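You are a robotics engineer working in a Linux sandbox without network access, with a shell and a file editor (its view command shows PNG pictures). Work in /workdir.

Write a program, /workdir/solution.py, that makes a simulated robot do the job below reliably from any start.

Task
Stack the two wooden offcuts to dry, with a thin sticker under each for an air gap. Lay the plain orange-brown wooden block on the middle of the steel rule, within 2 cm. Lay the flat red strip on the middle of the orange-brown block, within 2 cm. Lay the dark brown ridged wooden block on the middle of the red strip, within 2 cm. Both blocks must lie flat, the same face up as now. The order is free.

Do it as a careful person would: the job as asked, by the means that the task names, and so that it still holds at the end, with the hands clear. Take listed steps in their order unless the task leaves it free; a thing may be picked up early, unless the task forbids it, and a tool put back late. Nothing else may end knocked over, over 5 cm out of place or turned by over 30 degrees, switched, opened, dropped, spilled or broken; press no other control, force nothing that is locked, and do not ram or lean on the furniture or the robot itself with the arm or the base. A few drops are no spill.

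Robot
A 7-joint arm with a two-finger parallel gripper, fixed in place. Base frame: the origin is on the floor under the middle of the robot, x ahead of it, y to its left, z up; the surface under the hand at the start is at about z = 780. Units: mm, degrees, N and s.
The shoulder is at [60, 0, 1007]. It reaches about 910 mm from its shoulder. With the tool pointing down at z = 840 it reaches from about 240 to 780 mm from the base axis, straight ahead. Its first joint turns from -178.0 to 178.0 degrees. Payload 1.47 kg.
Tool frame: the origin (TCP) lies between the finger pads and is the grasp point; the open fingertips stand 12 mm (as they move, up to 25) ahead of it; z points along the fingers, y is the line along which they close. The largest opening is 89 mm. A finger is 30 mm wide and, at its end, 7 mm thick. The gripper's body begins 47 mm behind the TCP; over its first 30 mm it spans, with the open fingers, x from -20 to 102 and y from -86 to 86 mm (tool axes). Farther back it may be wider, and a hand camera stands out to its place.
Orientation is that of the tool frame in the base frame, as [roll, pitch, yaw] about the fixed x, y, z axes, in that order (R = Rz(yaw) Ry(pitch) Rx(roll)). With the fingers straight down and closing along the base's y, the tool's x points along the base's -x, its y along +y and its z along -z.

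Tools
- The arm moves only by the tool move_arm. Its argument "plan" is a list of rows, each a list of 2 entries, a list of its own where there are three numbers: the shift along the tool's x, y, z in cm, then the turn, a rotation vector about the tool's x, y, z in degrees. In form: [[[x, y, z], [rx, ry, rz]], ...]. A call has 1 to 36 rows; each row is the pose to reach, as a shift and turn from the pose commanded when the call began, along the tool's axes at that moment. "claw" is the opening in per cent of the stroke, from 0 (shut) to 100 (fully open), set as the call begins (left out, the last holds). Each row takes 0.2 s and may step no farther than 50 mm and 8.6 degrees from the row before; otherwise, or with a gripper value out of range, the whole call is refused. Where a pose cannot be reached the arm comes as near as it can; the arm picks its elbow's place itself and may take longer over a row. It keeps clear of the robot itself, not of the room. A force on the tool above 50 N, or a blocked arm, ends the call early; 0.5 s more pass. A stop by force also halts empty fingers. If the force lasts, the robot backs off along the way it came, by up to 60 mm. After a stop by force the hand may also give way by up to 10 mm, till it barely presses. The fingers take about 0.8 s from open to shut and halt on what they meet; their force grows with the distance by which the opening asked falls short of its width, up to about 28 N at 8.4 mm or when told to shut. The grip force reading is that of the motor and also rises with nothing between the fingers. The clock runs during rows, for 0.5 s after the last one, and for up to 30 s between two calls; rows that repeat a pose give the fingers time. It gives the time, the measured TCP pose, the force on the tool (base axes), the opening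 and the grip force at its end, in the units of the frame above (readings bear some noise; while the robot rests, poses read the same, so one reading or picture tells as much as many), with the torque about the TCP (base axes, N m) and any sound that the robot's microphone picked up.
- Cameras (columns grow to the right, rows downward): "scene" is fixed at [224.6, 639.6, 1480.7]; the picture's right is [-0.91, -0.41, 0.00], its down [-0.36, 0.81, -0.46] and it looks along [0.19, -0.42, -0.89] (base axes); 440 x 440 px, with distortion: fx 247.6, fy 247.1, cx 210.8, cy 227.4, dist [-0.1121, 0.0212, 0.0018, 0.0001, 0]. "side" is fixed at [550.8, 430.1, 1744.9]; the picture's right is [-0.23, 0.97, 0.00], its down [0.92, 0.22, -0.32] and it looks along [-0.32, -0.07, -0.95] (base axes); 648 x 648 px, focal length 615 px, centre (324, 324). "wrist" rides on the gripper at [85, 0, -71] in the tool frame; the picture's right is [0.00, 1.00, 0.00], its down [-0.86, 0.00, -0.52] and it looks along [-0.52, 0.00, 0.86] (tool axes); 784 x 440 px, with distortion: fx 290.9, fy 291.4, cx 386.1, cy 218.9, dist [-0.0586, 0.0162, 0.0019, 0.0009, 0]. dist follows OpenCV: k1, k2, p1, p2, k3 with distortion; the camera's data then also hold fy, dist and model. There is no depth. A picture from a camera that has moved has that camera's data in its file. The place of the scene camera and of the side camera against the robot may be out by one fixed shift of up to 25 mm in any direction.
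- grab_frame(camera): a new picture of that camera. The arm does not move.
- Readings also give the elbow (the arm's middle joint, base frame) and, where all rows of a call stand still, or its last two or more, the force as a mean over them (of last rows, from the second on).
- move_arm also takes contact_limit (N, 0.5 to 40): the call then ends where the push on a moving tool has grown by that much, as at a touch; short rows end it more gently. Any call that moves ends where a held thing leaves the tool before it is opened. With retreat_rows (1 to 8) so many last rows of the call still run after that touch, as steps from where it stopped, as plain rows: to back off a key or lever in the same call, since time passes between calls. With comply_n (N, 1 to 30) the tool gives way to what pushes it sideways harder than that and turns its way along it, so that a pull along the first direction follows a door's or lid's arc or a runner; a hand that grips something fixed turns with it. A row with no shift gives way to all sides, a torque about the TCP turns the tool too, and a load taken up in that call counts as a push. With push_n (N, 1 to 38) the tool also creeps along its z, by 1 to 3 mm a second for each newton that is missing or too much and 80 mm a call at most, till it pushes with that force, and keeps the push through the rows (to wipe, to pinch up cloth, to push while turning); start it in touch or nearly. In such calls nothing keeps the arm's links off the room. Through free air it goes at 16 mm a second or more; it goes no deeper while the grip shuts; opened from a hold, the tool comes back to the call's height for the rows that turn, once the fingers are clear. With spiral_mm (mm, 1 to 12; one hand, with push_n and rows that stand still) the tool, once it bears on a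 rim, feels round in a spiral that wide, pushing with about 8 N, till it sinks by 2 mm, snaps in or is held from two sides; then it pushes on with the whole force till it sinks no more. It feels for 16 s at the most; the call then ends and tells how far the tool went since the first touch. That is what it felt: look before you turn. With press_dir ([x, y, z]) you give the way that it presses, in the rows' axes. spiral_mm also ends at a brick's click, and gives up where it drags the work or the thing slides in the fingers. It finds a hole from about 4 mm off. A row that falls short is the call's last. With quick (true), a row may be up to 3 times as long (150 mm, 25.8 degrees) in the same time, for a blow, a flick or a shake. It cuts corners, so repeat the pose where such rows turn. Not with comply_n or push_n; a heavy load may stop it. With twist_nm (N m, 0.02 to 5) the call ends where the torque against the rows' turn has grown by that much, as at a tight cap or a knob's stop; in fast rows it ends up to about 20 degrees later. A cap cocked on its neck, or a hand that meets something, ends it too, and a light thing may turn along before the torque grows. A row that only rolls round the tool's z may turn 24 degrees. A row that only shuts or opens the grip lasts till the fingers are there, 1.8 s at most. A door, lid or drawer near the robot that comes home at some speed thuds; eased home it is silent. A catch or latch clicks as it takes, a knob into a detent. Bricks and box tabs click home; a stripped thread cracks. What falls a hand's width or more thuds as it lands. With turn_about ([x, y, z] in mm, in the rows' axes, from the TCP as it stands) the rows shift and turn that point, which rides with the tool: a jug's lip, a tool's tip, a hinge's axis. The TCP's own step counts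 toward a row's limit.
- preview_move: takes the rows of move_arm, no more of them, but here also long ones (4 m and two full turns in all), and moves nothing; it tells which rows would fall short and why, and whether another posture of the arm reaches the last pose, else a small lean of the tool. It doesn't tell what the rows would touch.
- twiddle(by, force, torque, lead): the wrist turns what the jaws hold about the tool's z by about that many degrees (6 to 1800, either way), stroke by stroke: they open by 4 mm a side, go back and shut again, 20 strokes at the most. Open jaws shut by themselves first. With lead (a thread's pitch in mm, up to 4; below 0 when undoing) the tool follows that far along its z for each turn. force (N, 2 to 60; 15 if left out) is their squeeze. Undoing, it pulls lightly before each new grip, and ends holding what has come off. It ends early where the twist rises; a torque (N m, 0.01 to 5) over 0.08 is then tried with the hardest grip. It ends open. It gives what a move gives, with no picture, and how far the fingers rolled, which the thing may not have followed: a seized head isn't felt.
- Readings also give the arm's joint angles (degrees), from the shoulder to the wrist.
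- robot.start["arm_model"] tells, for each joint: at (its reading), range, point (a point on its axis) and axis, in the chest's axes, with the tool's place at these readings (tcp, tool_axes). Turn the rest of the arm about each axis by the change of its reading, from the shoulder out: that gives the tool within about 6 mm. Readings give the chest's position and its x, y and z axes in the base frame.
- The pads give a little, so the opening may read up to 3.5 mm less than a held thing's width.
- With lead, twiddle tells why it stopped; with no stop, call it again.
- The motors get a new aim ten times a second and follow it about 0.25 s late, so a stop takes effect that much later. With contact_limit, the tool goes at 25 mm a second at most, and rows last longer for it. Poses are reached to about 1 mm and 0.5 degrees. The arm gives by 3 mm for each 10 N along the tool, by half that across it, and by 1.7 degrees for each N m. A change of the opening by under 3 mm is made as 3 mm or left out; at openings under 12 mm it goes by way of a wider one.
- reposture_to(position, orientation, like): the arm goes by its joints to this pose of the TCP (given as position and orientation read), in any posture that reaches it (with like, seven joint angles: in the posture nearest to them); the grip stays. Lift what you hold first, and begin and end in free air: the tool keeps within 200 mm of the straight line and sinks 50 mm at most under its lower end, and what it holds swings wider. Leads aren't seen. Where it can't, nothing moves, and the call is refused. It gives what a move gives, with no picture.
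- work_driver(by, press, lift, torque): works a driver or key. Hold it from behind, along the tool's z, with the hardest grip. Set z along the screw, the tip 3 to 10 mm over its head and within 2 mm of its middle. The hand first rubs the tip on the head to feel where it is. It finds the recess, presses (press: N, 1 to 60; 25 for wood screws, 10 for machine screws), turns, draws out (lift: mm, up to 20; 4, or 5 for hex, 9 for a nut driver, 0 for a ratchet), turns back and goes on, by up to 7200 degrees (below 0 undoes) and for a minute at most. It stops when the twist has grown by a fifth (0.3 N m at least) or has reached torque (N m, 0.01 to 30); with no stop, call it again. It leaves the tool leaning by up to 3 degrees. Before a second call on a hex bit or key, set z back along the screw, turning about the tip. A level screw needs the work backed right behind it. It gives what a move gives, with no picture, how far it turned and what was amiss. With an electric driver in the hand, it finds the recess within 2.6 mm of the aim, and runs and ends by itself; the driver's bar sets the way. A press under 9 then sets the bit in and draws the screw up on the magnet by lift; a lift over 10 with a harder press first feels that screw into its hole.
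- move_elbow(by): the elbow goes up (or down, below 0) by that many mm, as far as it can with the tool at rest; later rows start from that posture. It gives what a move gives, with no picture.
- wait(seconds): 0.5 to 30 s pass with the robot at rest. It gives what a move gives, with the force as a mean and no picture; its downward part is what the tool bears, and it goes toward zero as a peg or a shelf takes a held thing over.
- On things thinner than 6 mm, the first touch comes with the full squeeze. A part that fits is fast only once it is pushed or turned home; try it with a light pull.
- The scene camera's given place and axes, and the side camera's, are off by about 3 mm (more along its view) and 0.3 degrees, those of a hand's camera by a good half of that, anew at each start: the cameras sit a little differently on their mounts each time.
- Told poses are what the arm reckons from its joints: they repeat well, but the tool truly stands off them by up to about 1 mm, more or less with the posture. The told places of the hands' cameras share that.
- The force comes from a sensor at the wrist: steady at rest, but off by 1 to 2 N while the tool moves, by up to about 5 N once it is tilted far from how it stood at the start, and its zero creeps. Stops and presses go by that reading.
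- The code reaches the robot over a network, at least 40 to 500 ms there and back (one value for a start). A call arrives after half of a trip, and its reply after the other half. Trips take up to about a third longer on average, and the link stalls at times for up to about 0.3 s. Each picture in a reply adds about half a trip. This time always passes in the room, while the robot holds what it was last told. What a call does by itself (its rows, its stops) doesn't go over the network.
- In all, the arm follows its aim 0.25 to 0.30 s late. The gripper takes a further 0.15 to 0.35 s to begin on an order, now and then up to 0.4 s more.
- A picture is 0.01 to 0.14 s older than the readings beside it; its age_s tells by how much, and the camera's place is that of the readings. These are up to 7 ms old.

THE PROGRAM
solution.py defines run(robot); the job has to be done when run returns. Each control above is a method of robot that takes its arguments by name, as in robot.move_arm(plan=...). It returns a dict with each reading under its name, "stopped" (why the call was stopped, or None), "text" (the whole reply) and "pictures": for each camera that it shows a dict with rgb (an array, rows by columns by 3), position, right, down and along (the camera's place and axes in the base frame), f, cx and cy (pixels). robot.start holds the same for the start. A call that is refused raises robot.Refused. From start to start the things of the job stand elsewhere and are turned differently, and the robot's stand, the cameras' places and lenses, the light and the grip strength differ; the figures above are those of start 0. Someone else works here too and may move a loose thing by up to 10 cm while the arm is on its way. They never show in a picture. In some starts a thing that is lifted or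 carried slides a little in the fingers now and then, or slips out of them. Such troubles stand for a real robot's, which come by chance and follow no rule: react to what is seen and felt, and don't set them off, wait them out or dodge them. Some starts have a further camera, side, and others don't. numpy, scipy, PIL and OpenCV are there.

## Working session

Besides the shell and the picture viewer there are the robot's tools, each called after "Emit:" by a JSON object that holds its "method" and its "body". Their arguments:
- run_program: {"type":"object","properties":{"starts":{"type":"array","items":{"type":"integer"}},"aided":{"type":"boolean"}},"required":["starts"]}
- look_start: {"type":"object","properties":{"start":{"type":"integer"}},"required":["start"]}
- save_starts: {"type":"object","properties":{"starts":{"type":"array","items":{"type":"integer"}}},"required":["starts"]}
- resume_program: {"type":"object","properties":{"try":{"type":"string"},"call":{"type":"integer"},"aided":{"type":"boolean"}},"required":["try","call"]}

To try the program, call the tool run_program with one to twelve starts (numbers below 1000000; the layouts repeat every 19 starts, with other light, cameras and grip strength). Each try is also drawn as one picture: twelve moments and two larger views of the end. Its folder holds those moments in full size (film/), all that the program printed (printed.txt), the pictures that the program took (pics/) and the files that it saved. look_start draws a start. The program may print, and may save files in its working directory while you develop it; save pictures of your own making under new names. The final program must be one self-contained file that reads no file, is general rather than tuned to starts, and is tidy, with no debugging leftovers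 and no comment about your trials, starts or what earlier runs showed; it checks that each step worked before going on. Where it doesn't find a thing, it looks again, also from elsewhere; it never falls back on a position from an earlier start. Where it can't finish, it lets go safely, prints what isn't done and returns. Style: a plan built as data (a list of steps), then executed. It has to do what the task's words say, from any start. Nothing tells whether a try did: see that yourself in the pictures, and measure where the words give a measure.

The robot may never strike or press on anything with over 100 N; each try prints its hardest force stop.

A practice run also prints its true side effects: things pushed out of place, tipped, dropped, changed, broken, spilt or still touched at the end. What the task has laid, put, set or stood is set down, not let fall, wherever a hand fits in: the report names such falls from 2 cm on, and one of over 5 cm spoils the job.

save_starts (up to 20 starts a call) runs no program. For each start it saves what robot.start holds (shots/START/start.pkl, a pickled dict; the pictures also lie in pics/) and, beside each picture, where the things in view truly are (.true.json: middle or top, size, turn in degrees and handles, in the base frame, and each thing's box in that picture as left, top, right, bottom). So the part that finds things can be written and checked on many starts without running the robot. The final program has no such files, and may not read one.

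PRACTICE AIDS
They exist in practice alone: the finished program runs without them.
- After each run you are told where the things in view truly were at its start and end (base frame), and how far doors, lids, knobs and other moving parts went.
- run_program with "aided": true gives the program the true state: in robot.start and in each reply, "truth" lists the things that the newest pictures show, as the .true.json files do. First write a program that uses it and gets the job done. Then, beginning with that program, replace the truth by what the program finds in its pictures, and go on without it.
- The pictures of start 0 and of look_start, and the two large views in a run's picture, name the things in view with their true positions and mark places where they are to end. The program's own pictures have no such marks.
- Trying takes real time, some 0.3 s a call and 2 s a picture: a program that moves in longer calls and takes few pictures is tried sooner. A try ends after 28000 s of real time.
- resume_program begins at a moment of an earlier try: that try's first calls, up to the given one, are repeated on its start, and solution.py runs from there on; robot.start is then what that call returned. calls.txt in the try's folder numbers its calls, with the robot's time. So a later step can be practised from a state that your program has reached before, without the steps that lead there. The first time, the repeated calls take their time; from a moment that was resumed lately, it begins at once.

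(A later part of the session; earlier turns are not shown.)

```bash
cd /workdir && sed -n 420,820p solution.py
```

```text
    def search(self, z, centre, radius):
        """Sightings of the thing lying level at a height, within a circle."""
        propose = self._coloured_patches if self.thing.colour else self._long_bands
        return [self.fit_level(guess) for guess in propose(z, centre[:2], radius)]

    def search_leaning(self, centre, radius):
        """Sightings of the thing with one end propped up, within a circle."""
        return [self.fit_leaning(guess @ frame(pitch=pitch))
                for guess in self._coloured_patches(BENCH_Z + 18, centre[:2], radius)
                for pitch in (-22, 0, 22)]

    def _coloured_patches(self, z, centre, radius):
        """Poses that cover as much of the thing's colour as they can, a few for each patch."""
        view, thing = self.view, self.thing
        like = view.likeness(thing, slack=4)
        gain = cv2.GaussianBlur((2 * like - 1) * self.clear, (0, 0), 1.5)
        mask = cv2.morphologyEx(np.uint8(like * self.clear > 0.5), cv2.MORPH_OPEN, np.ones((3, 3)))
        mask |= self.behind
        count, labels = cv2.connectedComponents(cv2.dilate(mask, np.ones((7, 7))))
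        yaws = np.arange(0, 180, 7.5)
        turned = np.array([carried(frame(yaw=yaw), thing.inner_points) for yaw in yaws])
        for label in range(1, count):
            pixels = np.argwhere((labels == label) & (mask > 0))[::2, ::-1]
            if len(pixels) < 60:
                continue
            spots = view.on_plane(pixels, z + thing.height / 2)[:, :2]
            spots = np.unique(np.round(spots / 5), axis=0) * 5
            if len(spots) < 25:
                continue
            spots = spots[np.linalg.norm(spots - centre, axis=1) < radius]
            spots = spots[::1 + len(spots) // 700]
            if not len(spots):
                continue
            places = np.column_stack([spots, np.full(len(spots), z)])
            scores = view.sample(gain, view.project(places[:, None, None] + turned)).mean(axis=2)
            for _ in range(4):
                i, k = np.unravel_index(np.argmax(scores), scores.shape)
                if scores[i, k] < 0.1:
                    break
                yield frame(places[i], yaw=yaws[k])
                near = np.linalg.norm(spots - spots[i], axis=1) < 11
                scores[np.ix_(near, np.abs(wrap(yaws - yaws[k], 180)) < 20)] = -1

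    def _long_bands(self, z, centre, radius):
        """Poses where a view from above shows an even, brighter band of the thing's size."""
        view, thing = self.view, self.thing
        side = 7    # cells from the band's middle to its rim
        cell = thing.width / 2 / side
        n = int((radius + thing.length / 2 + 20) / cell)
        ticks = np.arange(-n, n + 1) * cell
        xs, ys = np.meshgrid(ticks + centre[0], ticks + centre[1])
        pixels = view.project(np.dstack([xs, ys, np.full_like(xs, z + thing.height)]))
        maps = np.dstack([np.log(view.features[..., 0]), self.clear, self.like])
        plan = view.sample(maps, pixels)
        length = int(thing.length / cell) | 1

        def at(image, down=0, right=0):
            return np.roll(image, (-down, -right), axis=(0, 1))

        found = []
        for yaw in np.arange(0, 180, 2.0):
            turn = cv2.getRotationMatrix2D((n, n), yaw, 1.0)
            light, clear, like = cv2.split(cv2.warpAffine(plan, turn, plan.shape[1::-1]))
            rows, columns = cv2.blur(light, (7, 2)), cv2.blur(light, (2, 11))
            left, right = (at(rows, s * (side - 2)) - at(rows, s * (side + 2)) for s in (-1, 1))
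            uneven = sum(np.abs(at(rows, 2 * s) - at(rows, 4 * s)) for s in (-1, 1))
            rim = np.minimum(left, right)
            band = ramp(rim, 0, 0.15) * ramp(uneven - rim / 2, 0.5, 0.2) * like
            clear = np.float32(clear > 0.9)
            band = (band - 0.35) * at(clear, side + 2) * at(clear, -side - 2)
            score = cv2.blur(band, (length, 1), borderType=cv2.BORDER_CONSTANT)
            for s in (-1, 1):
                inner, outer = s * (length // 2 - 2), s * (length // 2 + 2)
                end = ramp(at(columns, 0, inner) - at(columns, 0, outer), 0, 0.15) - 0.5
                score += 0.12 * end * at(clear, 0, inner) * at(clear, 0, outer)
            row, column = np.unravel_index(np.argmax(score), score.shape)
            place = carried(frame((*centre, z), yaw=yaw), [ticks[column], ticks[row], 0])
            found.append((score[row, column], frame(place, yaw=yaw)))
        return [pose for score, pose in sorted(found, key=lambda f: -f[0])[:5] if score > 0.05]


# ---------------------------------------------------------------- moving

class Setback(Exception):
    """Something went wrong that another attempt may put right."""


def hand_at(position, heading, lean=0.0):
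    """Fingers down and the camera toward the heading; a lean swings the tips that way too."""
    return frame(position, 180.0, -lean, heading)


def outward(heading, place):
    """Of a heading and its opposite, the one that points away from the robot."""
    return azimuth(place) + wrap(heading - azimuth(place), 180)


def within_reach(hand):
    """Whether upper arm and forearm span the way from the shoulder to the wrist."""
    along = hand[:3, 2]
    wrist = hand[:3, 3] - 247 * along - SHOULDER
    aside = wrist - (wrist @ along) * along
    return np.linalg.norm(wrist - 76 * aside / np.linalg.norm(aside)) < 633


def viewpoint(place, heading, distance):
    """A pose that points at a place from a distance, as upright as the reach allows."""
    poses = [hand_at(place, outward(choice, place), lean) @ frame((0, 0, -distance))
             for lean in range(0, 55, 5) for choice in (heading, azimuth(place))]
    return next(filter(within_reach, poses), poses[-1])


def between(start, end, step):
    """Hand poses that lead straight from one to another; the camera stays on the outer side."""
    def values(hand):
        roll, pitch, yaw = Rotation.from_matrix(hand[:3, :3]).as_euler("xyz", degrees=True)
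        radial = azimuth(hand[:3, 3])
        return np.array([*hand[:3, 3], roll % 360, pitch, radial + wrap(yaw - radial)])

    first, change = values(start), values(end) - values(start)
    count = int(max(np.linalg.norm(change[:3]) / step, np.linalg.norm(change[3:]) / 7)) + 1
    return [frame(row[:3], *row[3:]) for row in np.linspace(first, first + change, count + 1)[1:]]


class Arm:
    """The robot's controls in terms of poses."""

    STROKE = 89.0
    TOUCH_N = 3.0
    ROWS_PER_CALL = 24

    def __init__(self, robot):
        self.robot = robot
        self._note(robot.start)

    def _note(self, reply):
        self.pose = frame(reply["position"], *reply["orientation"])
        self.opening = reply["width"]
        self.stopped = reply["stopped"]

    def _run(self, way, **options):
        """Go through these poses; False if the robot stopped on the way."""
        for first in range(0, len(way), self.ROWS_PER_CALL):
            part = way[first:first + self.ROWS_PER_CALL]
            rows = np.linalg.inv(self.pose) @ np.array(part)
            turns = Rotation.from_matrix(rows[:, :3, :3]).as_rotvec(degrees=True)
            plan = np.stack([rows[:, :3, 3] / 10, turns], axis=1).tolist()
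            self._note(self.robot.move_arm(plan=plan, **options))
            if self.stopped:
                return False
            if np.linalg.norm(self.pose[:3, 3] - part[-1][:3, 3]) > 9:
                raise Setback("the arm fell short of a pose")
        return True

    def _way(self, goals, step):
        return [pose for a, b in zip([self.pose] + goals, goals) for pose in between(a, b, step)]

    def move(self, goals, step=40.0, **options):
        """Go through free air by way of these poses, and settle at the last."""
        if not self._run(self._way(goals, step) + goals[-1:], **options):
            raise Setback("a move was " + self.stopped.split(";")[0])

    def rise(self, by):
        self.move([shifted(self.pose, by * UP)], step=20)

    def travel(self, goal, over):
        """Go to a pose with the hand no lower on the way than a height."""
        lifted = [shifted(pose, max(0.0, over - pose[2, 3]) * UP) for pose in (self.pose, goal)]
        self.move(lifted + [goal])

    def feel(self, goal, slack):
        """Creep to a pose until a touch; returns how far short of it the hand stopped.

        A touch that comes more than the slack short of it counts only if it comes again.
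        """
        short = np.inf
        for _ in range(4):
            rest = self.pose[:3, 3] - goal[:3, 3]
            near = shifted(goal, rest * min(1.0, 16 / (np.linalg.norm(rest) + 1e-6)))
            way = between(self.pose, near, 4.5) + between(near, goal, 1.5)
            arrived = self._run(way, contact_limit=self.TOUCH_N)
            before, short = short, np.linalg.norm(self.pose[:3, 3] - goal[:3, 3])
            if arrived or short < slack or before - short < 2.5:
                break
        return short

    def grip(self, opening):
        self._run([self.pose], claw=min(100.0, 100 * opening / self.STROKE))

    def holds(self, thing):
        return abs(self.opening - thing.width) < min(4.5, 0.1 * thing.width)

    def unfold(self, hand):
        """Go to a pose by the joints, into the elbow-up posture that has room all round."""
        radial = azimuth(hand[:3, 3])
        self._note(self.robot.reposture_to(
            position=hand[:3, 3].tolist(),
            orientation=Rotation.from_matrix(hand[:3, :3]).as_euler("xyz", degrees=True).tolist(),
            like=[float(radial), 0, 0, 100, 0, 80, float(wrap(radial - heading_of(hand)))]))

    def look(self):
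        picture = self.robot.grab_frame(camera="wrist")["pictures"]["wrist"]
        return View(picture, self.pose, self.opening)


# ---------------------------------------------------------------- what lies where

SEEN = 0.6          # least support of a sighting that is believed
CARRY_GAP = 28.0    # a carried thing stays about this low over the bench, so a slip does no harm
CROSS_GAP = 12.0    # and this low over what it crosses

# hand: the pose at full depth; opening: the fingers' opening on the way down; room: beside them.
Grasp = namedtuple("Grasp", "hand opening room")


def finger_sweep(thing, opening):
    """The space that the fingers pass through between an opening and a thing's width."""
    return [np.vstack(pair) for pair in zip(finger_parts(opening), finger_parts(thing.width))]


class Bench:
    """The poses of the things that lie on the bench, and the room between them."""

    def __init__(self):
        self.poses = {}

    def others(self, thing):
        return [(other, pose) for other, pose in self.poses.items() if other is not thing]

    def tall(self, thing):
        """The other things that stand well up from the bench."""
        return [(other, pose) for other, pose in self.others(thing)
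                if other.top(pose) > BENCH_Z + 10]

    def lying_on(self, thing):
        """The things that rest on a thing, or on what rests on it."""
        own = self.poses[thing]
        return [(other, pose) for other, pose in self.others(thing)
                if pose[2, 3] > own[2, 3] + thing.height - 1
                and gap(other.footprint(pose), thing.footprint(own)) < 0]

    def lies_flat_on(self, thing, support):
        pose = self.poses[thing]
        return tilt_of(pose) < 4 and abs(pose[2, 3] - support.top(self.poses[support])) < 4

    def level_under(self, thing, pose):
        """The height of what lies under a thing's middle and no higher than its underside."""
        middle = outline(carried(pose, box((-1, 1), (-1, 1), (0,))))
        return max([BENCH_Z] + [other.top(place) for other, place in self.others(thing)
                                if other.top(place) < pose[2, 3] + 4
                                and gap(other.footprint(place), middle) < 0])

    def see(self, view, thing, in_hand=(), radius=150.0):
        """Bring a thing's pose up to date from a view; returns the sighting, or None.

        The known pose gives way only to a clearly better sighting that shows both ends.
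        """
        known = self.poses[thing]
        hiders = self.lying_on(thing) + list(in_hand)
        finder = Finder(view, thing,
                        [carried(pose, part) for other, pose in hiders for part in other.boxes])

        def best_of(sightings):
            telling = [found for found in sightings if found.whole or agree(found.pose, known)]
            return max(telling, default=Sighting(known),
                       key=lambda found: merit(found) * (1.2 if agree(found.pose, known) else 1))

        best = best_of([(finder.fit_leaning if tilt_of(known) > 4 else finder.fit_level)(known)])
        if radius and best.support < 0.7:
            levels = {BENCH_Z} | {round(other.top(pose)) for other, pose in self.tall(thing)
                                  if thing.colour and apart(pose, known) < radius}
            for level in levels:
                best = best_of([best] + finder.search(level, known[:3, 3], radius))
        if radius and thing.colour and best.support < 0.7:
            leaning = best_of(finder.search_leaning(known[:3, 3], radius))
            best = leaning if leaning.support > best.support + 0.1 else best
        if best.support < SEEN or best.shown < 0.15:
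            return None
        pose = best.pose
        if not best.whole:
            pose = pose @ frame(carried(np.linalg.inv(pose), known[:3, 3]) * (1, 0, 0))
        afloat = pose[2, 3] - self.level_under(thing, pose)
        if tilt_of(pose) < 4 and afloat < 4:
            pose = shifted(pose, -afloat * UP)
        self.poses[thing] = pose
        return best

    def room(self, solids, obstacles):
        """The least level gap between some solids and those obstacles that reach up to them."""
        return min([100.0] + [gap(outline(solid), other.footprint(pose))
                              for other, pose in obstacles for solid in solids
                              if solid[:, 2].min() < other.top(pose) + 1])

    def obstacles_round(self, thing):
        """What the fingers must stay clear of: all but a block that carries the thing."""
        own = self.poses[thing]
        return [(other, pose) for other, pose in self.others(thing)
                if other is RULE or abs(other.top(pose) - own[2, 3]) > 4 or tilt_of(own) > 4]

    def choose_grasp(self, thing, favourite):
        """A grasp across the thing's width, near a favourite offset along it, with room for it."""
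        pose = self.poses[thing]
        if abs(wrap(heading_of(pose) - azimuth(pose[:3, 3]))) > 90:
            pose = pose @ frame(yaw=180)
        limit, depth = (50, -6) if thing.thin else (25, 4)
        obstacles, rated = self.obstacles_round(thing), []
        for offset in range(-limit, limit + 1, 5):
            for lean in range(0, 32, 2):
                tips = (offset, 0, depth + 15 * np.sin(np.radians(lean)))
                hand = pose @ hand_at(tips, 0, lean) @ frame((0, 0, -tip_reach(thing.width)))
                if within_reach(shifted(hand, 45 * UP)):
                    break
            for spare in (16, 10):
                opening = thing.width + spare
                sweep = [carried(hand, part) for part in finger_sweep(thing, opening)]
                room = self.room(sweep, obstacles)
                worth = min(room, 7) + spare / 3 - abs(offset - favourite) / 15 - lean / 8
                rated.append((worth, Grasp(hand, opening, room)))
        return max(rated, key=lambda pair: pair[0])[1]

    def rule_frame(self):
        """The rule's pose with y toward the back of the bench, away from the robot."""
        pose = self.poses[RULE]
        return pose if pose[:3, 1] @ (pose[:3, 3] - SHOULDER) > 0 else pose @ frame(yaw=180)

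    def plan_route(self, thing, grip, goal):
        """Low poses for a held thing that lead from where it is to over a goal.

        The route stays behind the rule's line, which is known to be over the bench, passes
        beside the tall things where it can, and climbs where it nears one.
        """
        release = np.linalg.inv(grip)
        start, rule = self.poses[thing], self.rule_frame()
        tall = [(other.footprint(pose), other.top(pose), apart(pose, goal) > 25)
                for other, pose in self.tall(thing)]
        to_rule = np.linalg.inv(rule)
        low, high = sorted(carried(to_rule, [start[:3, 3], goal[:3, 3]])[:, 0])
        corners = [(start[:3, 3] + goal[:3, 3]) / 2]
        corners += [carried(rule, (x, y, 0))
                    for x in np.arange(low + 50, high + 50, 50) for y in range(0, 241, 40)]

        def by_way_of(corner):
            turn = shifted(goal, corner - goal[:3, 3])
            return [hand @ grip for a, b in ((start, turn), (turn, goal))
                    for hand in between(a @ release, b @ release, 22)]

        def cost(route):
            total = 0.0
            for before, pose in zip([start] + route, route):
                footprint = thing.footprint(pose)
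                hazard = sum(8 * ramp(gap(footprint, other), 25, 0)
                             for other, _, avoid in tall if avoid)
                hazard += 2 * ramp(carried(to_rule, pose[:3, 3])[1], 100, 200)
                hazard += 50 * (not within_reach(shifted(pose @ release, CARRY_GAP * UP)))
                total += (1 + hazard) * apart(before, pose)
            return total

        route = [start] + min(map(by_way_of, corners), key=cost)
        least = BENCH_Z + max(CARRY_GAP, thing.height + 2)
        needs = [max([least] + [top + CROSS_GAP for other, top, _ in tall
                                if gap(thing.footprint(pose), other) < 30]) for pose in route]
        return [shifted(pose, (max(needs[max(i - 1, 0):i + 2]) - thing.bottom(pose)) * UP)
                for i, pose in enumerate(route)]


# ---------------------------------------------------------------- the job

# A thing is to lie on another, crosswise to a third, this far along from the middle.
Layer = namedtuple("Layer", "thing on across along", defaults=(0.0,))

STACK = [Layer(BLOCK, on=RULE, across=RULE),
         Layer(STRIP, on=BLOCK, across=RULE),
         Layer(RIDGED, on=STRIP, across=STRIP)]

ATTEMPTS = 16
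TOLERANCES = (7.0, 10.0, 13.0)   # for a layer after its first, second and later set-downs
FINAL_TOLERANCE = 16.0


class Unfinished(Exception):
    """A step that cannot be done."""


class Job:
    """The steps of the plan, and the moves that they are made of."""

    def __init__(self, robot):
        self.arm, self.bench = Arm(robot), Bench()
        self.start_azimuth = azimuth(self.arm.pose[:3, 3])
        self.held = None        # the thing in the fingers
        self.grip = None        # its pose in the tool frame
        self.bias = None        # what turns the camera's idea of that pose into the true one
        self.origin = None      # where the hand took it
        self.misses = 0         # grasps that failed since the last good one

    # ---- looking

    def survey(self, things=THINGS):
        """Sweep the bench from above until each of these things has been seen in full."""
        best = {thing: Sighting(None) for thing in things}
        views = [(turn, reach, lean) for reach, lean in ((470, 25), (540, 40))
```

```bash
cd /workdir && sed -n 820,1200p solution.py
```

```text
        views = [(turn, reach, lean) for reach, lean in ((470, 25), (540, 40))
                 for turn in (0, 40, -40, 80, -80)]
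        for turn, reach, lean in views:
            wanted = [thing for thing, found in best.items()
                      if found.support < 0.68 or found.shown < 0.9 or not found.whole]
            if not wanted or (lean > 25 and all(found.support > SEEN for found in best.values())):
                break
            heading = self.start_azimuth + turn
            hand = hand_at(SHOULDER + reach * direction(heading) + 93 * UP, heading, lean)
            try:
                self.rise_clear()
                self.arm.unfold(hand)
            except self.arm.robot.Refused:
                continue
            view = self.arm.look()
            middle = view.on_plane(np.array([view.centre - (0, 70)]), BENCH_Z)[0]
            for thing in wanted:
                radius = 700 if thing.colour else 400
                for found in Finder(view, thing).search(BENCH_Z, middle, radius):
                    if found.shown > 0.35 and apart(found.pose, frame(SHOULDER)) < ARM_LENGTH:
                        best[thing] = max(best[thing], found, key=merit)
        missing = [thing.name for thing in things if best[thing].support < 0.45]
        if missing:
            raise Unfinished("could not find the " + " or the ".join(missing))
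        self.bench.poses.update({thing: found.pose for thing, found in best.items()})

    def safe_height(self):
        tops = [thing.top(pose) for thing, pose in self.bench.poses.items()]
        return max([BENCH_Z + BLOCK.height] + tops) + 45

    def rise_clear(self):
        if self.arm.pose[2, 3] < self.safe_height() - 3:
            self.arm.rise(self.safe_height() - self.arm.pose[2, 3])

    def look_over(self, thing, farther=0.0, turn=0.0):
        """A view from above a thing; the long rule lies across the picture."""
        pose = self.bench.poses[thing]
        distance, across = (190, 90) if thing is RULE else (80, 0)
        heading = heading_of(pose) + across + turn
        place = np.append(pose[:2, 3], thing.top(pose))
        place += farther / 4 * direction(outward(heading, place))
        self.arm.travel(viewpoint(place, heading, distance + farther), self.safe_height())
        return self.arm.look()

    def sees_well(self, view, thing, radius=150.0):
        """Whether a view shows all of a thing that is not under another."""
        found = self.bench.see(view, thing, radius=radius)
        return bool(found and (found.whole or self.bench.lying_on(thing)))

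    def locate(self, thing):
        """Find a thing from close by; if it is not there, from higher up, aslant, and all over."""
        for sweep in (False, True):
            if sweep and self.bench.lying_on(thing):
                break
            if sweep:
                self.survey([thing])
            for farther, turn in ((0, 0), (180, 0), (60, 55), (60, -55)):
                if self.sees_well(self.look_over(thing, farther, turn), thing, 150 + farther):
                    if farther > 100:
                        self.bench.see(self.look_over(thing), thing)
                    return
        raise Setback("could not see the " + thing.name)

    def inspect(self, things):
        """Look at these things from over the rule, upper layers first, and at what lies by."""
        view = self.look_over(RULE)
        for thing in reversed(THINGS):
            if thing not in things:
                self.bench.see(view, thing, radius=0)
            elif not self.sees_well(view, thing):
                self.locate(thing)

    def middle_of(self, layer):
        """The point on its support where a layer's middle belongs."""
        return carried(self.bench.poses[layer.on], (layer.along, 0, layer.on.height))

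    def off_place(self, layer):
        return apart(self.bench.poses[layer.thing], frame(self.middle_of(layer)))

    def in_place(self, layer, tolerance):
        """Whether a layer lies flat in its place; what is set aside need only be out of the way."""
        if layer not in STACK:
            return self.off_place(layer) < 25
        return self.off_place(layer) < tolerance and self.bench.lies_flat_on(layer.thing, layer.on)

    def goal_of(self, layer, grip):
        """The layer's pose at rest, turned so that the hand's camera stays on the outer side."""
        middle = self.middle_of(layer)
        across = heading_of(self.bench.poses[layer.across]) + 90
        radial, now = azimuth(middle), heading_of(self.arm.pose)

        def effort(pose):
            heading = heading_of(pose @ np.linalg.inv(grip))
            off = wrap(heading - radial)
            return abs(radial + off - (radial + wrap(now - radial))) + 1000 * (abs(off) > 115)

        return min((frame(middle, yaw=across + turn) for turn in (0, 180)), key=effort)

    # ---- handling

    def pick(self, thing):
        """Take a thing by its width, after a last look at it from just above."""
        arm, bench = self.arm, self.bench
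        grasp = bench.choose_grasp(thing, favourite=(0, 20, -20)[self.misses % 3])
        if grasp.room < 2 and thing.thin and tilt_of(bench.poses[thing]) < 4:
            self.slide_free(thing)
            raise Setback("there was no room for the fingers beside the " + thing.name)
        before = bench.poses[thing]
        normal = before[:3, 2]
        arm.grip(grasp.opening)
        arm.travel(shifted(grasp.hand, 46 * normal), self.safe_height())
        if thing.thin and arm.feel(shifted(grasp.hand, 22 * normal), 0) > 4:
            raise Setback("the fingers met something over the " + thing.name)
        found = bench.see(arm.look(), thing)
        after = bench.poses[thing]
        if not found or not agree(before, after):
            raise Setback("the " + thing.name + " was no longer where it had been")
        hand = shifted(grasp.hand, after[:3, 3] - before[:3, 3])
        arm.move([shifted(hand, ((arm.pose[:3, 3] - hand[:3, 3]) @ normal) * normal)])
        self.misses += 1
        slack = 13 if thing.thin else 3
        if arm.feel(hand, slack) > slack:
            raise Setback("the fingers met something beside the " + thing.name)
        if thing.thin and after[2, 3] > BENCH_Z + 10:
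            # The fingers lengthen as they shut, and would drag the block under them along.
            arm.rise(tip_reach(thing.width) - tip_reach(grasp.opening))
        arm.grip(0)
        if not arm.holds(thing):
            arm.grip(max(grasp.opening, arm.opening + 6))
            raise Setback("the fingers missed the " + thing.name)

        grip = np.linalg.inv(arm.pose) @ after
        _, pitch, yaw = Rotation.from_matrix(grip[:3, :3]).as_euler("xyz", degrees=True)
        self.grip = frame(grip[:3, 3] * (1, 0, 1), 180, pitch, 180 * round(yaw / 180))
        self.held, self.origin, self.bias, self.misses = thing, arm.pose, np.eye(4), 0
        seen = self.see_held(arm.look())
        if seen is not None:
            self.bias = self.grip @ np.linalg.inv(seen)
        bench.poses[thing] = arm.pose @ self.grip

    def see_held(self, view):
        """The held thing's pose in the tool frame as the camera has it, or None."""
        finder = Finder(view, self.held)
        guess = self.arm.pose @ np.linalg.inv(self.bias) @ self.grip
        found = max((finder.fit(shifted(guess, -sag * UP), IN_THE_FINGERS, (20, 14, 10, 7, 5, 3))
                     for sag in np.arange(0, self.held.height, 10)), key=lambda s: s.support)
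        return np.linalg.inv(self.arm.pose) @ found.pose if found.support > 0.55 else None

    def convey(self, poses, support):
        """Take the held thing through these poses, then look at it and at its support."""
        arm, thing = self.arm, self.held
        arm.move([pose @ np.linalg.inv(self.grip) for pose in poses], step=36)
        if not arm.holds(thing):
            raise Setback(f"the {thing.name} slipped out")
        view = arm.look()
        seen = self.see_held(view)
        if seen is not None:
            self.grip = self.bias @ seen
        pose = self.bench.poses[thing] = arm.pose @ self.grip
        if not thing.thin and self.grip[2, 3] - thing.height > tip_reach(thing.width) - 9:
            raise Setback(f"the {thing.name} slid down to the fingertips")
        if apart(pose, self.bench.poses[support]) < (20 if support is RULE else 130):
            self.bench.see(view, support, in_hand=[(thing, pose)])

    def carry(self, layer):
        """Bring the held thing over its place, with a look after the lift and before each climb."""
        thing, bench = layer.thing, self.bench
        route = bench.plan_route(thing, self.grip, self.goal_of(layer, self.grip))
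        bottoms = [thing.bottom(pose) for pose in route]
        stops = [i for i in range(1, len(route)) if i == 1 or bottoms[i] > bottoms[i - 1] + 3]
        for first, last in zip([0] + stops, stops + [len(route)]):
            self.convey(route[first:last], layer.on)
        for _ in range(3):
            now, over = bench.poses[thing], self.goal_of(layer, self.grip)
            if apart(now, over) < 2:
                break
            over[2, 3] = max(over[2, 3] + CROSS_GAP, bottoms[-1])
            self.convey([shifted(now, max(0.0, over[2, 3] - now[2, 3]) * UP), over], layer.on)

    def set_down(self):
        """Lower the held thing until it rests on something, then let go and rise."""
        arm, thing = self.arm, self.held
        for level in (self.bench.level_under(thing, arm.pose @ self.grip), BENCH_Z):
            drop = thing.bottom(arm.pose @ self.grip) - level
            arm.feel(shifted(arm.pose, -(drop + 7) * UP), 11)
            if not arm.holds(thing):
                raise Setback(f"the {thing.name} slipped out")
            if arm.stopped:
                self.let_go()
                return
        raise Setback(f"nothing was felt under the {thing.name}")

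    def let_go(self):
        """Open the fingers round what they held, note where that must lie now, and rise."""
        thing, self.held = self.held, None
        pose = self.arm.pose @ self.grip
        level = self.bench.level_under(thing, pose)
        self.bench.poses[thing] = frame((*pose[:2, 3], level), yaw=heading_of(pose))
        if self.arm.holds(thing):
            self.arm.grip(thing.width + 12)
        self.free_hand()

    def free_hand(self):
        """Get the hand empty, open and clear; what it holds is set down where there is room."""
        arm, thing = self.arm, self.held
        if thing and arm.holds(thing):
            pose = arm.pose @ self.grip
            crowded = any(gap(thing.footprint(pose), other.footprint(place)) < 5
                          for other, place in self.bench.tall(thing))
            aloft = pose[2, 3] > self.bench.level_under(thing, pose) + 20
            if (crowded and aloft) or pose[2, 3] < BENCH_Z - 4:
                arm.travel(shifted(self.origin, CARRY_GAP * UP), arm.pose[2, 3] + CROSS_GAP)
            self.set_down()
        elif thing:
            self.let_go()
        self.rise_clear()
        if arm.opening < Arm.STROKE - 4:
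            arm.grip(Arm.STROKE)

    def slide_free(self, thing):
        """Draw a flat thing with the fingertips to where the fingers have room beside it."""
        arm, bench = self.arm, self.bench
        pose, rule = bench.poses[thing], bench.rule_frame()
        obstacles = bench.obstacles_round(thing)
        tall = [(other, place) for other, place in obstacles if not other.thin]

        def worth(way):
            passing = bench.room([carried(shifted(pose, way * part), thing.corners)
                                  for part in (0.3, 0.6)], tall)
            end = shifted(pose, way)
            reach = box((-15, 15), (-thing.width / 2 - 22, thing.width / 2 + 22), (-6, 0))
            behind = carried(np.linalg.inv(rule), end[:3, 3])[1]
            return (min(bench.room([carried(end, reach)], obstacles), 10) + 3 * min(passing, 3)
                    + min(behind, 0) - np.linalg.norm(way) / 20)

        way = max((length * direction(heading_of(pose) + turn)
                   for length in (30, 50, 70, 90) for turn in range(0, 360, 30)), key=worth)
        top = carried(pose, (0, 0, thing.height))
        hand = hand_at(top + tip_reach(0) * UP, outward(heading_of(pose), top))
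        arm.grip(0)
        arm.travel(shifted(hand, 40 * UP), self.safe_height())
        if arm.feel(shifted(hand, -6 * UP), 10) < 10 and arm.stopped:
            arm.move([shifted(arm.pose, way)], step=5, push_n=4)
            bench.poses[thing] = shifted(pose, way)
        self.rise_clear()

    # ---- the steps

    def lay(self, layer):
        """Lay a thing in its place, again if need be, until a look shows it there."""
        thing, laid = layer.thing, 0
        for _ in range(ATTEMPTS):
            try:
                self.free_hand()
                if self.off_place(layer) < 40:
                    self.inspect([thing, layer.on])
                    if self.in_place(layer, TOLERANCES[min(max(laid - 1, 0), 2)]):
                        return
                self.locate(thing)
                self.pick(thing)
                self.carry(layer)
                self.set_down()
                laid += 1
            except Setback as why:
                print(f"Trying again: {why}.")
        raise Unfinished(f"the {thing.name} would not come to lie on the {layer.on.name}")

    def set_aside(self, thing):
        """Lay a thing on the rule beside its middle, on the side with more room."""
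        def worth(layer):
            spot = frame(self.middle_of(layer), yaw=heading_of(self.bench.poses[RULE]) + 90)
            others = [pair for pair in self.bench.others(thing) if pair[0] is not RULE]
            room = self.bench.room([carried(shifted(spot, -3 * UP), thing.corners)], others)
            return min(room, 35) + apart(spot, self.bench.poses[STRIP]) / 100

        self.lay(max((Layer(thing, RULE, RULE, along) for along in (-130, 130)), key=worth))

    def make_room(self):
        """Measure the rule, and set aside what lies where the stack and the fingers will go."""
        self.inspect([RULE])
        site = carried(self.bench.poses[RULE], box((-55, 55), (-55, 55), (-2, 0)))
        for thing in (RIDGED, STRIP):
            if self.bench.room([site], [(thing, self.bench.poses[thing])]) < 8:
                self.set_aside(thing)

    def check_stack(self):
        """Look at the whole stack once more, and build it anew from a layer that has shifted."""
        for last_look in (False, True):
            self.inspect([RULE, STRIP, RIDGED])
            faults = [i for i, layer in enumerate(STACK)
                      if not self.in_place(layer, FINAL_TOLERANCE)]
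            if not faults:
                return
            if last_look:
                raise Unfinished(f"the {STACK[faults[0]].thing.name} is not in its place")
            for layer in reversed(STACK[faults[0] + 1:]):
                self.set_aside(layer.thing)
            for layer in STACK[faults[0]:]:
                self.lay(layer)


# ---------------------------------------------------------------- the plan

Step = namedtuple("Step", "aim method arguments", defaults=((),))


def build_plan():
    return [Step("find the things", Job.survey),
            Step("make room at the middle of the rule", Job.make_room),
            *(Step(f"lay the {layer.thing.name} on the {layer.on.name}", Job.lay, (layer,))
              for layer in STACK),
            Step("check the stack", Job.check_stack)]


def run(robot):
    job, plan = Job(robot), build_plan()
    for number, step in enumerate(plan):
        try:
            step.method(job, *step.arguments)
        except (Unfinished, Setback, robot.Refused) as why:
            print(f"Stopped: {why}. Not done: {'; '.join(rest.aim for rest in plan[number:])}.")
            with contextlib.suppress(Setback, robot.Refused):
                job.free_hand()
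            return
    print("The stack is built.")
```

Emit:
{"method": "run_program", "body": {"starts": [1012,1013,1014,1015,1016,1017,1018,1019,1020,1021,1022,1023]}}

```text
start 1012: the program ran to its end; ended at 153 s after 80 calls; force stops 0; side effects: none; picture: runs/019_start1012/film.png
truly, at the start (base frame, mm): wooden block middle [265.0, 538.0, 797.0], turned 45.0 degrees; steel rule middle [352.0, 352.0, 781.0], turned -47.0 degrees; insulation strip middle [580.0, 212.0, 781.0], turned 45.0 degrees; tag stand middle [486.0, 339.0, 795.0], turned 45.0 degrees; marker pen middle [301.0, 672.0, 785.0], turned 42.0 degrees
truly, at the end (base frame, mm): wooden block middle [355.0, 352.0, 799.0], turned -47.0 degrees; steel rule middle [352.0, 352.0, 781.0], turned -47.0 degrees; insulation strip middle [358.0, 351.0, 818.0], turned 43.0 degrees; tag stand middle [358.0, 351.0, 834.0], turned 133.0 degrees; marker pen middle [301.0, 672.0, 785.0], turned 42.0 degrees; charger lead middle [536.0, 685.0, 785.0]; black cable cutting middle [716.0, 504.0, 788.0], turned 38.0 degrees; black cable cutting middle [708.0, 527.0, 788.0], turned 38.0 degrees; black cable cutting middle [701.0, 550.0, 788.0], turned 38.0 degrees; black cable cutting middle [694.0, 574.0, 788.0], turned 38.0 degrees
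truly, parts that move: hand micrometer thimble turns from 0 (shut) to 360 (open) degrees: -0 at the start, -0 to -0 on the way, -0 at the end; register cupboard key turns from 0 (shut) to 90 (open) degrees: -0 at the start, -0 to -0 on the way, -0 at the end; register cupboard right door turns from 0 (shut) to 105 (open) degrees: 0 at the start, 0 to 0 on the way, 0 at the end; stationery cupboard left door turns from 0 (shut) to 105 (open) degrees: 0 at the start, 0 to 0 on the way, 0 at the end
Trying again: the orange-brown block was no longer where it had been.
The stack is built.

start 1013: the program ran to its end; ended at 148 s after 78 calls; force stops 0; side effects: none; picture: runs/019_start1013/film.png
truly, at the start (base frame, mm): wooden block middle [406.0, 451.0, 797.0], turned 0.0 degrees; steel rule middle [471.0, 114.0, 781.0], turned -94.0 degrees; insulation strip middle [450.0, -443.0, 781.0], turned 0.0 degrees; tag stand middle [597.0, -149.0, 795.0], turned 0.0 degrees; black cable cutting middle [762.0, -149.0, 788.0], turned -7.0 degrees; black cable cutting middle [773.0, -128.0, 788.0], turned -7.0 degrees; black cable cutting middle [785.0, -107.0, 788.0], turned -7.0 degrees; black cable cutting middle [796.0, -85.0, 788.0], turned -7.0 degrees; charger lead middle [763.0, 105.0, 785.0]; marker pen middle [588.0, 262.0, 785.0], turned -3.0 degrees
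truly, at the end (base frame, mm): wooden block middle [471.0, 115.0, 799.0], turned -94.0 degrees; steel rule middle [471.0, 114.0, 781.0], turned -94.0 degrees; insulation strip middle [472.0, 115.0, 818.0], turned -4.0 degrees; tag stand middle [472.0, 116.0, 834.0], turned 86.0 degrees; marker pen middle [588.0, 262.0, 785.0], turned -3.0 degrees; charger lead middle [763.0, 105.0, 785.0]; black cable cutting middle [796.0, -85.0, 788.0], turned -7.0 degrees; black cable cutting middle [785.0, -107.0, 788.0], turned -7.0 degrees; black cable cutting middle [773.0, -128.0, 788.0], turned -7.0 degrees; hand micrometer middle [558.0, 495.0, 788.0], turned -12.0 degrees; bent wire middle [877.0, 49.0, 795.0], turned 0.0 degrees; black cable cutting middle [762.0, -149.0, 788.0], turned -7.0 degrees
truly, parts that move: hand micrometer thimble turns from 0 (shut) to 360 (open) degrees: -0 at the start, -0 to -0 on the way, -0 at the end; register cupboard left door turns from 0 (shut) to 105 (open) degrees: 0 at the start, 0 to 0 on the way, 0 at the end; register cupboard right door turns from 0 (shut) to 105 (open) degrees: 0 at the start, 0 to 0 on the way, 0 at the end; stationery cupboard right door turns from 0 (shut) to 105 (open) degrees: 0 at the start, 0 to 0 on the way, 0 at the end
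The stack is built.

start 1014: the program ran to its end; ended at 304 s after 195 calls; force stops 0; side effects: none; picture: runs/019_start1014/film.png
truly, at the start (base frame, mm): wooden block middle [33.0, 597.0, 797.0], turned 45.0 degrees; steel rule middle [252.0, 484.0, 781.0], turned -49.0 degrees; insulation strip middle [638.0, 423.0, 781.0], turned 45.0 degrees; tag stand middle [510.0, 363.0, 795.0], turned 45.0 degrees; marker pen middle [231.0, 672.0, 785.0], turned 42.0 degrees
truly, at the end (base frame, mm): wooden block middle [253.0, 485.0, 799.0], turned -49.0 degrees; steel rule middle [252.0, 484.0, 781.0], turned -49.0 degrees; insulation strip middle [577.0, 477.0, 797.0], turned 37.0 degrees; tag stand middle [510.0, 363.0, 795.0], turned 45.0 degrees; black cable cutting middle [645.0, 504.0, 788.0], turned 38.0 degrees; black cable cutting middle [637.0, 527.0, 788.0], turned 38.0 degrees; black cable cutting middle [630.0, 550.0, 788.0], turned 38.0 degrees; black cable cutting middle [623.0, 574.0, 788.0], turned 38.0 degrees; bent wire middle [585.0, 725.0, 795.0], turned 45.0 degrees; charger lead middle [465.0, 685.0, 785.0]; notepad middle [639.0, 730.0, 794.0], turned 9.0 degrees; bent wire middle [602.0, 748.0, 796.0], turned 57.0 degrees; bent wire middle [608.0, 777.0, 791.0], turned 51.0 degrees; bent wire middle [626.0, 819.0, 795.0], turned 45.0 degrees; cardboard bits box middle [917.0, 549.0, 824.0], turned 42.0 degrees; binder clip middle [663.0, 830.0, 788.0], turned 75.0 degrees
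truly, parts that move: hand micrometer thimble turns from 0 (shut) to 360 (open) degrees: -0 at the start, -0 to -0 on the way, -0 at the end; register cupboard key turns from 0 (shut) to 90 (open) degrees: -0 at the start, -0 to -0 on the way, -0 at the end; register cupboard right door turns from 0 (shut) to 105 (open) degrees: 0 at the start, 0 to 0 on the way, 0 at the end
Trying again: the orange-brown block was no longer where it had been.
Trying again: a move was stopped in row 7: the held thing left the tool.
Trying again: the red strip was no longer where it had been.
Trying again: the red strip was no longer where it had been.
Trying again: the red strip was no longer where it had been.
Trying again: the red strip was no longer where it had been.
Trying again: the red strip was no longer where it had been.
Trying again: the red strip was no longer where it had been.
Trying again: the red strip was no longer where it had been.
Trying again: the red strip was no longer where it had been.
Trying again: the red strip was no longer where it had been.
Trying again: the red strip was no longer where it had been.
Trying again: the red strip was no longer where it had been.
Trying again: the red strip was no longer where it had been.
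Trying again: the red strip was no longer where it had been.
Trying again: the red strip was no longer where it had been.
Trying again: the red strip was no longer where it had been.
Stopped: the red strip would not come to lie on the orange-brown block. Not done: lay the red strip on the orange-brown block; lay the dark ridged block on the red strip; check the stack.

start 1015: the program ran to its end; ended at 162 s after 88 calls; force stops 0; side effects: none; picture: runs/019_start1015/film.png
truly, at the start (base frame, mm): wooden block middle [122.0, 627.0, 797.0], turned 45.0 degrees; steel rule middle [278.0, 356.0, 781.0], turned 134.0 degrees; insulation strip middle [620.0, 12.0, 781.0], turned 45.0 degrees; tag stand middle [529.0, 313.0, 795.0], turned 45.0 degrees; black cable cutting middle [645.0, 433.0, 788.0], turned 38.0 degrees; black cable cutting middle [637.0, 456.0, 788.0], turned 38.0 degrees; black cable cutting middle [630.0, 479.0, 788.0], turned 38.0 degrees; black cable cutting middle [623.0, 503.0, 788.0], turned 38.0 degrees; charger lead middle [465.0, 614.0, 785.0]; bent wire middle [585.0, 655.0, 795.0], turned 45.0 degrees
truly, at the end (base frame, mm): wooden block middle [277.0, 357.0, 799.0], turned -46.0 degrees; steel rule middle [278.0, 356.0, 781.0], turned 134.0 degrees; insulation strip middle [278.0, 359.0, 818.0], turned 44.0 degrees; tag stand middle [277.0, 359.0, 834.0], turned 134.0 degrees; marker pen middle [230.0, 601.0, 785.0], turned 42.0 degrees; charger lead middle [465.0, 614.0, 785.0]; black cable cutting middle [637.0, 456.0, 788.0], turned 38.0 degrees; black cable cutting middle [630.0, 479.0, 788.0], turned 38.0 degrees; black cable cutting middle [645.0, 433.0, 788.0], turned 38.0 degrees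; black cable cutting middle [623.0, 503.0, 788.0], turned 38.0 degrees; bent wire middle [585.0, 655.0, 795.0], turned 45.0 degrees
truly, parts that move: hand micrometer thimble turns from 0 (shut) to 360 (open) degrees: -0 at the start, -0 to -0 on the way, -0 at the end; water bath power switch turns from 0 (shut) to 50 (open) degrees: -0 at the start, -0 to -0 on the way, -0 at the end; register cupboard right door turns from 0 (shut) to 105 (open) degrees: 0 at the start, 0 to 0 on the way, 0 at the end; stationery cupboard right door turns from 0 (shut) to 105 (open) degrees: 0 at the start, 0 to 0 on the way, 0 at the end; stationery cupboard left door turns from 0 (shut) to 105 (open) degrees: 0 at the start, 0 to 0 on the way, 0 at the end
Trying again: the red strip was no longer where it had been.
The stack is built.

start 1016: the program ran to its end; ended at 166 s after 89 calls; force stops 0; side effects: none; picture: runs/019_start1016/film.png
truly, at the start (base frame, mm): wooden block middle [76.0, 542.0, 797.0], turned 45.0 degrees; steel rule middle [333.0, 263.0, 781.0], turned 148.0 degrees; insulation strip middle [547.0, 68.0, 781.0], turned 45.0 degrees; tag stand middle [527.0, 320.0, 795.0], turned 45.0 degrees; marker pen middle [231.0, 601.0, 785.0], turned 42.0 degrees; hand micrometer middle [45.0, 745.0, 788.0], turned 33.0 degrees; hand micrometer thimble middle [83.0, 795.0, 789.0], turned to -0.0 degrees (shut 0.0, open 360.0)
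truly, at the end (base frame, mm): wooden block middle [333.0, 264.0, 799.0], turned -32.0 degrees; steel rule middle [333.0, 263.0, 781.0], turned 148.0 degrees; insulation strip middle [332.0, 265.0, 818.0], turned 58.0 degrees; tag stand middle [334.0, 262.0, 834.0], turned -33.0 degrees; marker pen middle [231.0, 601.0, 785.0], turned 42.0 degrees; black cable cutting middle [645.0, 433.0, 788.0], turned 38.0 degrees; black cable cutting middle [637.0, 456.0, 788.0], turned 38.0 degrees; black cable cutting middle [630.0, 479.0, 788.0], turned 38.0 degrees; charger lead middle [465.0, 614.0, 785.0]; black cable cutting middle [623.0, 503.0, 788.0], turned 38.0 degrees
truly, parts that move: hand micrometer thimble turns from 0 (shut) to 360 (open) degrees: -0 at the start, -0 to -0 on the way, -0 at the end; register cupboard right door turns from 0 (shut) to 105 (open) degrees: 0 at the start, 0 to 0 on the way, 0 at the end; stationery cupboard left door turns from 0 (shut) to 105 (open) degrees: 0 at the start, 0 to 0 on the way, 0 at the end
Trying again: the dark ridged block was no longer where it had been.
The stack is built.

start 1017: the program ran to its end; ended at 188 s after 104 calls; force stops 0; side effects: none; picture: runs/019_start1017/film.png
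truly, at the start (base frame, mm): wooden block middle [239.0, 659.0, 797.0], turned 45.0 degrees; steel rule middle [376.0, 312.0, 781.0], turned 136.0 degrees; insulation strip middle [625.0, 48.0, 781.0], turned 45.0 degrees; tag stand middle [552.0, 297.0, 795.0], turned 45.0 degrees; black cable cutting middle [716.0, 433.0, 788.0], turned 38.0 degrees; black cable cutting middle [708.0, 456.0, 788.0], turned 38.0 degrees
truly, at the end (base frame, mm): wooden block middle [376.0, 311.0, 799.0], turned -44.0 degrees; steel rule middle [376.0, 312.0, 781.0], turned 136.0 degrees; insulation strip middle [377.0, 312.0, 818.0], turned 47.0 degrees; tag stand middle [378.0, 313.0, 834.0], turned -44.0 degrees; marker pen middle [301.0, 601.0, 785.0], turned 42.0 degrees; charger lead middle [536.0, 614.0, 785.0]; black cable cutting middle [716.0, 433.0, 788.0], turned 38.0 degrees; black cable cutting middle [708.0, 456.0, 788.0], turned 38.0 degrees; black cable cutting middle [701.0, 479.0, 788.0], turned 38.0 degrees; black cable cutting middle [694.0, 503.0, 788.0], turned 38.0 degrees
truly, parts that move: hand micrometer thimble turns from 0 (shut) to 360 (open) degrees: -0 at the start, -0 to -0 on the way, -0 at the end
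Trying again: a move was stopped in row 5: the held thing left the tool.
Trying again: a move was stopped in row 2: the held thing left the tool.
The stack is built.

start 1018: the program ran to its end; ended at 161 s after 102 calls; force stops 0; side effects: none; picture: runs/019_start1018/film.png
truly, at the start (base frame, mm): wooden block middle [219.0, 621.0, 797.0], turned 45.0 degrees; steel rule middle [354.0, 358.0, 781.0], turned -39.0 degrees; insulation strip middle [525.0, 138.0, 781.0], turned 45.0 degrees; tag stand middle [447.0, 387.0, 795.0], turned 45.0 degrees; marker pen middle [301.0, 601.0, 785.0], turned 42.0 degrees
truly, at the end (base frame, mm): wooden block middle [354.0, 359.0, 799.0], turned -39.0 degrees; steel rule middle [354.0, 358.0, 781.0], turned -39.0 degrees; insulation strip middle [356.0, 360.0, 818.0], turned 51.0 degrees; tag stand middle [360.0, 358.0, 834.0], turned 140.0 degrees; marker pen middle [301.0, 601.0, 785.0], turned 42.0 degrees; charger lead middle [536.0, 614.0, 785.0]; black cable cutting middle [708.0, 456.0, 788.0], turned 38.0 degrees; black cable cutting middle [701.0, 479.0, 788.0], turned 38.0 degrees; black cable cutting middle [716.0, 433.0, 788.0], turned 38.0 degrees; black cable cutting middle [694.0, 503.0, 788.0], turned 38.0 degrees; bent wire middle [656.0, 655.0, 795.0], turned 45.0 degrees
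truly, parts that move: hand micrometer thimble turns from 0 (shut) to 360 (open) degrees: -0 at the start, -0 to -0 on the way, -0 at the end; register cupboard right door turns from 0 (shut) to 105 (open) degrees: 0 at the start, 0 to 0 on the way, 0 at the end; stationery cupboard left door turns from 0 (shut) to 105 (open) degrees: 0 at the start, 0 to 0 on the way, 0 at the end
Trying again: the orange-brown block was no longer where it had been.
The stack is built.

start 1019: the program ran to its end; ended at 204 s after 116 calls; force stops 0; side effects: none; picture: runs/019_start1019/film.png
truly, at the start (base frame, mm): wooden block middle [79.0, 558.0, 797.0], turned 45.0 degrees; steel rule middle [288.0, 448.0, 781.0], turned -49.0 degrees; insulation strip middle [557.0, 124.0, 781.0], turned 45.0 degrees; tag stand middle [511.0, 365.0, 795.0], turned 45.0 degrees; hand micrometer middle [80.0, 780.0, 788.0], turned 33.0 degrees; marker pen middle [266.0, 637.0, 785.0], turned 42.0 degrees; hand micrometer thimble middle [118.0, 830.0, 789.0], turned to -0.0 degrees (shut 0.0, open 360.0)
truly, at the end (base frame, mm): wooden block middle [290.0, 448.0, 799.0], turned -50.0 degrees; steel rule middle [288.0, 448.0, 781.0], turned -49.0 degrees; insulation strip middle [292.0, 448.0, 818.0], turned 40.0 degrees; tag stand middle [294.0, 449.0, 834.0], turned 130.0 degrees; marker pen middle [266.0, 637.0, 785.0], turned 42.0 degrees; charger lead middle [501.0, 649.0, 785.0]; black cable cutting middle [659.0, 538.0, 788.0], turned 38.0 degrees; black cable cutting middle [666.0, 515.0, 788.0], turned 38.0 degrees; black cable cutting middle [673.0, 491.0, 788.0], turned 38.0 degrees; bent wire middle [621.0, 690.0, 795.0], turned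 45.0 degrees; black cable cutting middle [680.0, 469.0, 788.0], turned 38.0 degrees; hand micrometer middle [80.0, 780.0, 788.0], turned 33.0 degrees
truly, parts that move: hand micrometer thimble turns from 0 (shut) to 360 (open) degrees: -0 at the start, -0 to -0 on the way, -0 at the end; register cupboard right door turns from 0 (shut) to 105 (open) degrees: 0 at the start, 0 to 0 on the way, 0 at the end; stationery cupboard left door turns from 0 (shut) to 105 (open) degrees: 0 at the start, 0 to 0 on the way, 0 at the end
Trying again: a move was stopped in row 7: the held thing left the tool.
Trying again: a move was stopped in row 7: the held thing left the tool.
Trying again: a move was stopped in row 6: the held thing left the tool.
The stack is built.

start 1020: the program ran to its end; ended at 69 s after 20 calls; force stops 0; side effects: none; picture: runs/019_start1020/film.png
truly, at the start (base frame, mm): wooden block middle [137.0, 676.0, 797.0], turned 45.0 degrees; steel rule middle [342.0, 310.0, 781.0], turned -42.0 degrees; insulation strip middle [607.0, 177.0, 781.0], turned 45.0 degrees; tag stand middle [521.0, 375.0, 795.0], turned 45.0 degrees
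truly, at the end (base frame, mm): wooden block middle [137.0, 676.0, 797.0], turned 45.0 degrees; steel rule middle [342.0, 310.0, 781.0], turned -42.0 degrees; insulation strip middle [607.0, 177.0, 781.0], turned 45.0 degrees; tag stand middle [521.0, 375.0, 795.0], turned 45.0 degrees
truly, parts that move: hand micrometer thimble turns from 0 (shut) to 360 (open) degrees: -0 at the start, -0 to -0 on the way, -0 at the end
Stopped: could not find the steel rule. Not done: find the things; make room at the middle of the rule; lay the orange-brown block on the steel rule; lay the red strip on the orange-brown block; lay the dark ridged block on the red strip; check the stack.

start 1021: the program ran to its end; ended at 192 s after 97 calls; force stops 0; side effects: none; picture: runs/019_start1021/film.png
truly, at the start (base frame, mm): wooden block middle [44.0, 666.0, 797.0], turned 45.0 degrees; steel rule middle [323.0, 484.0, 781.0], turned -49.0 degrees; insulation strip middle [684.0, 173.0, 781.0], turned 45.0 degrees; tag stand middle [522.0, 303.0, 795.0], turned 45.0 degrees; marker pen middle [301.0, 672.0, 785.0], turned 42.0 degrees
truly, at the end (base frame, mm): wooden block middle [324.0, 483.0, 799.0], turned -49.0 degrees; steel rule middle [323.0, 484.0, 781.0], turned -49.0 degrees; insulation strip middle [325.0, 482.0, 818.0], turned 42.0 degrees; tag stand middle [326.0, 482.0, 834.0], turned 132.0 degrees; marker pen middle [301.0, 672.0, 785.0], turned 42.0 degrees; charger lead middle [536.0, 685.0, 785.0]; black cable cutting middle [694.0, 574.0, 788.0], turned 38.0 degrees; black cable cutting middle [701.0, 550.0, 788.0], turned 38.0 degrees; black cable cutting middle [708.0, 527.0, 788.0], turned 38.0 degrees; bent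 wire middle [656.0, 725.0, 795.0], turned 45.0 degrees; hand micrometer middle [116.0, 815.0, 788.0], turned 33.0 degrees; black cable cutting middle [716.0, 504.0, 788.0], turned 38.0 degrees
truly, parts that move: hand micrometer thimble turns from 0 (shut) to 360 (open) degrees: -0 at the start, -0 to -0 on the way, -0 at the end; register cupboard left door turns from 0 (shut) to 105 (open) degrees: 0 at the start, 0 to 0 on the way, 0 at the end; register cupboard right door turns from 0 (shut) to 105 (open) degrees: 0 at the start, 0 to 0 on the way, 0 at the end; stationery cupboard left door turns from 0 (shut) to 105 (open) degrees: 0 at the start, 0 to 0 on the way, 0 at the end
Trying again: a move was stopped in row 6: the held thing left the tool.
Trying again: a move was stopped in row 7: the held thing left the tool.
Trying again: a move was stopped in row 2: the held thing left the tool.
The stack is built.

start 1022: the program ran to its end; ended at 148 s after 95 calls; force stops 0; side effects: none; picture: runs/019_start1022/film.png
truly, at the start (base frame, mm): wooden block middle [144.0, 638.0, 797.0], turned 45.0 degrees; steel rule middle [253.0, 420.0, 781.0], turned -48.0 degrees; insulation strip middle [421.0, 230.0, 781.0], turned 45.0 degrees; tag stand middle [371.0, 413.0, 795.0], turned 45.0 degrees
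truly, at the end (base frame, mm): wooden block middle [256.0, 419.0, 799.0], turned -48.0 degrees; steel rule middle [253.0, 420.0, 781.0], turned -48.0 degrees; insulation strip middle [258.0, 418.0, 818.0], turned 42.0 degrees; tag stand middle [259.0, 416.0, 834.0], turned -48.0 degrees; marker pen middle [266.0, 637.0, 785.0], turned 42.0 degrees; charger lead middle [501.0, 649.0, 785.0]; hand micrometer middle [80.0, 780.0, 788.0], turned 33.0 degrees
truly, parts that move: register cupboard right door turns from 0 (shut) to 105 (open) degrees: 0 at the start, 0 to 0 on the way, 0 at the end; stationery cupboard left door turns from 0 (shut) to 105 (open) degrees: 0 at the start, 0 to 0 on the way, 0 at the end; hand micrometer thimble turns from 0 (shut) to 360 (open) degrees: -0 at the start, -0 to -0 on the way, -0 at the end; water bath thermostat dial turns from 0 (shut) to 180 (open) degrees: -0 at the start, -0 to -0 on the way, -0 at the end; water bath power switch turns from 0 (shut) to 50 (open) degrees: -0 at the start, -0 to -0 on the way, -0 at the end
The stack is built.

start 1023: the program ran to its end; ended at 193 s after 116 calls; force stops 0; side effects: none; picture: runs/019_start1023/film.png
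truly, at the start (base frame, mm): wooden block middle [132.0, 745.0, 797.0], turned 45.0 degrees; steel rule middle [252.0, 484.0, 781.0], turned -49.0 degrees; insulation strip middle [656.0, 182.0, 781.0], turned 45.0 degrees; tag stand middle [491.0, 368.0, 795.0], turned 45.0 degrees; marker pen middle [231.0, 672.0, 785.0], turned 42.0 degrees
truly, at the end (base frame, mm): wooden block middle [253.0, 487.0, 799.0], turned -49.0 degrees; steel rule middle [252.0, 484.0, 781.0], turned -49.0 degrees; insulation strip middle [253.0, 489.0, 818.0], turned 41.0 degrees; tag stand middle [251.0, 490.0, 834.0], turned 130.0 degrees; marker pen middle [231.0, 672.0, 785.0], turned 42.0 degrees; charger lead middle [465.0, 685.0, 785.0]; black cable cutting middle [623.0, 574.0, 788.0], turned 38.0 degrees; black cable cutting middle [630.0, 550.0, 788.0], turned 38.0 degrees; hand micrometer middle [45.0, 815.0, 788.0], turned 33.0 degrees; black cable cutting middle [637.0, 527.0, 788.0], turned 38.0 degrees; bent wire middle [585.0, 725.0, 795.0], turned 45.0 degrees; black cable cutting middle [645.0, 504.0, 788.0], turned 38.0 degrees
truly, parts that move: hand micrometer thimble turns from 0 (shut) to 360 (open) degrees: -0 at the start, -0 to -0 on the way, -0 at the end; water bath thermostat dial turns from 0 (shut) to 180 (open) degrees: -0 at the start, -0 to -0 on the way, -0 at the end; water bath power switch turns from 0 (shut) to 50 (open) degrees: -0 at the start, -0 to -0 on the way, -0 at the end; register cupboard right door turns from 0 (shut) to 105 (open) degrees: 0 at the start, 0 to 0 on the way, 0 at the end; stationery cupboard left door turns from 0 (shut) to 105 (open) degrees: 0 at the start, 0 to 0 on the way, 0 at the end
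Trying again: a move was stopped in row 6: the held thing left the tool.
Trying again: a move was stopped in row 2: the held thing left the tool.
Trying again: a move was stopped in row 2: the held thing left the tool.
The stack is built.
```

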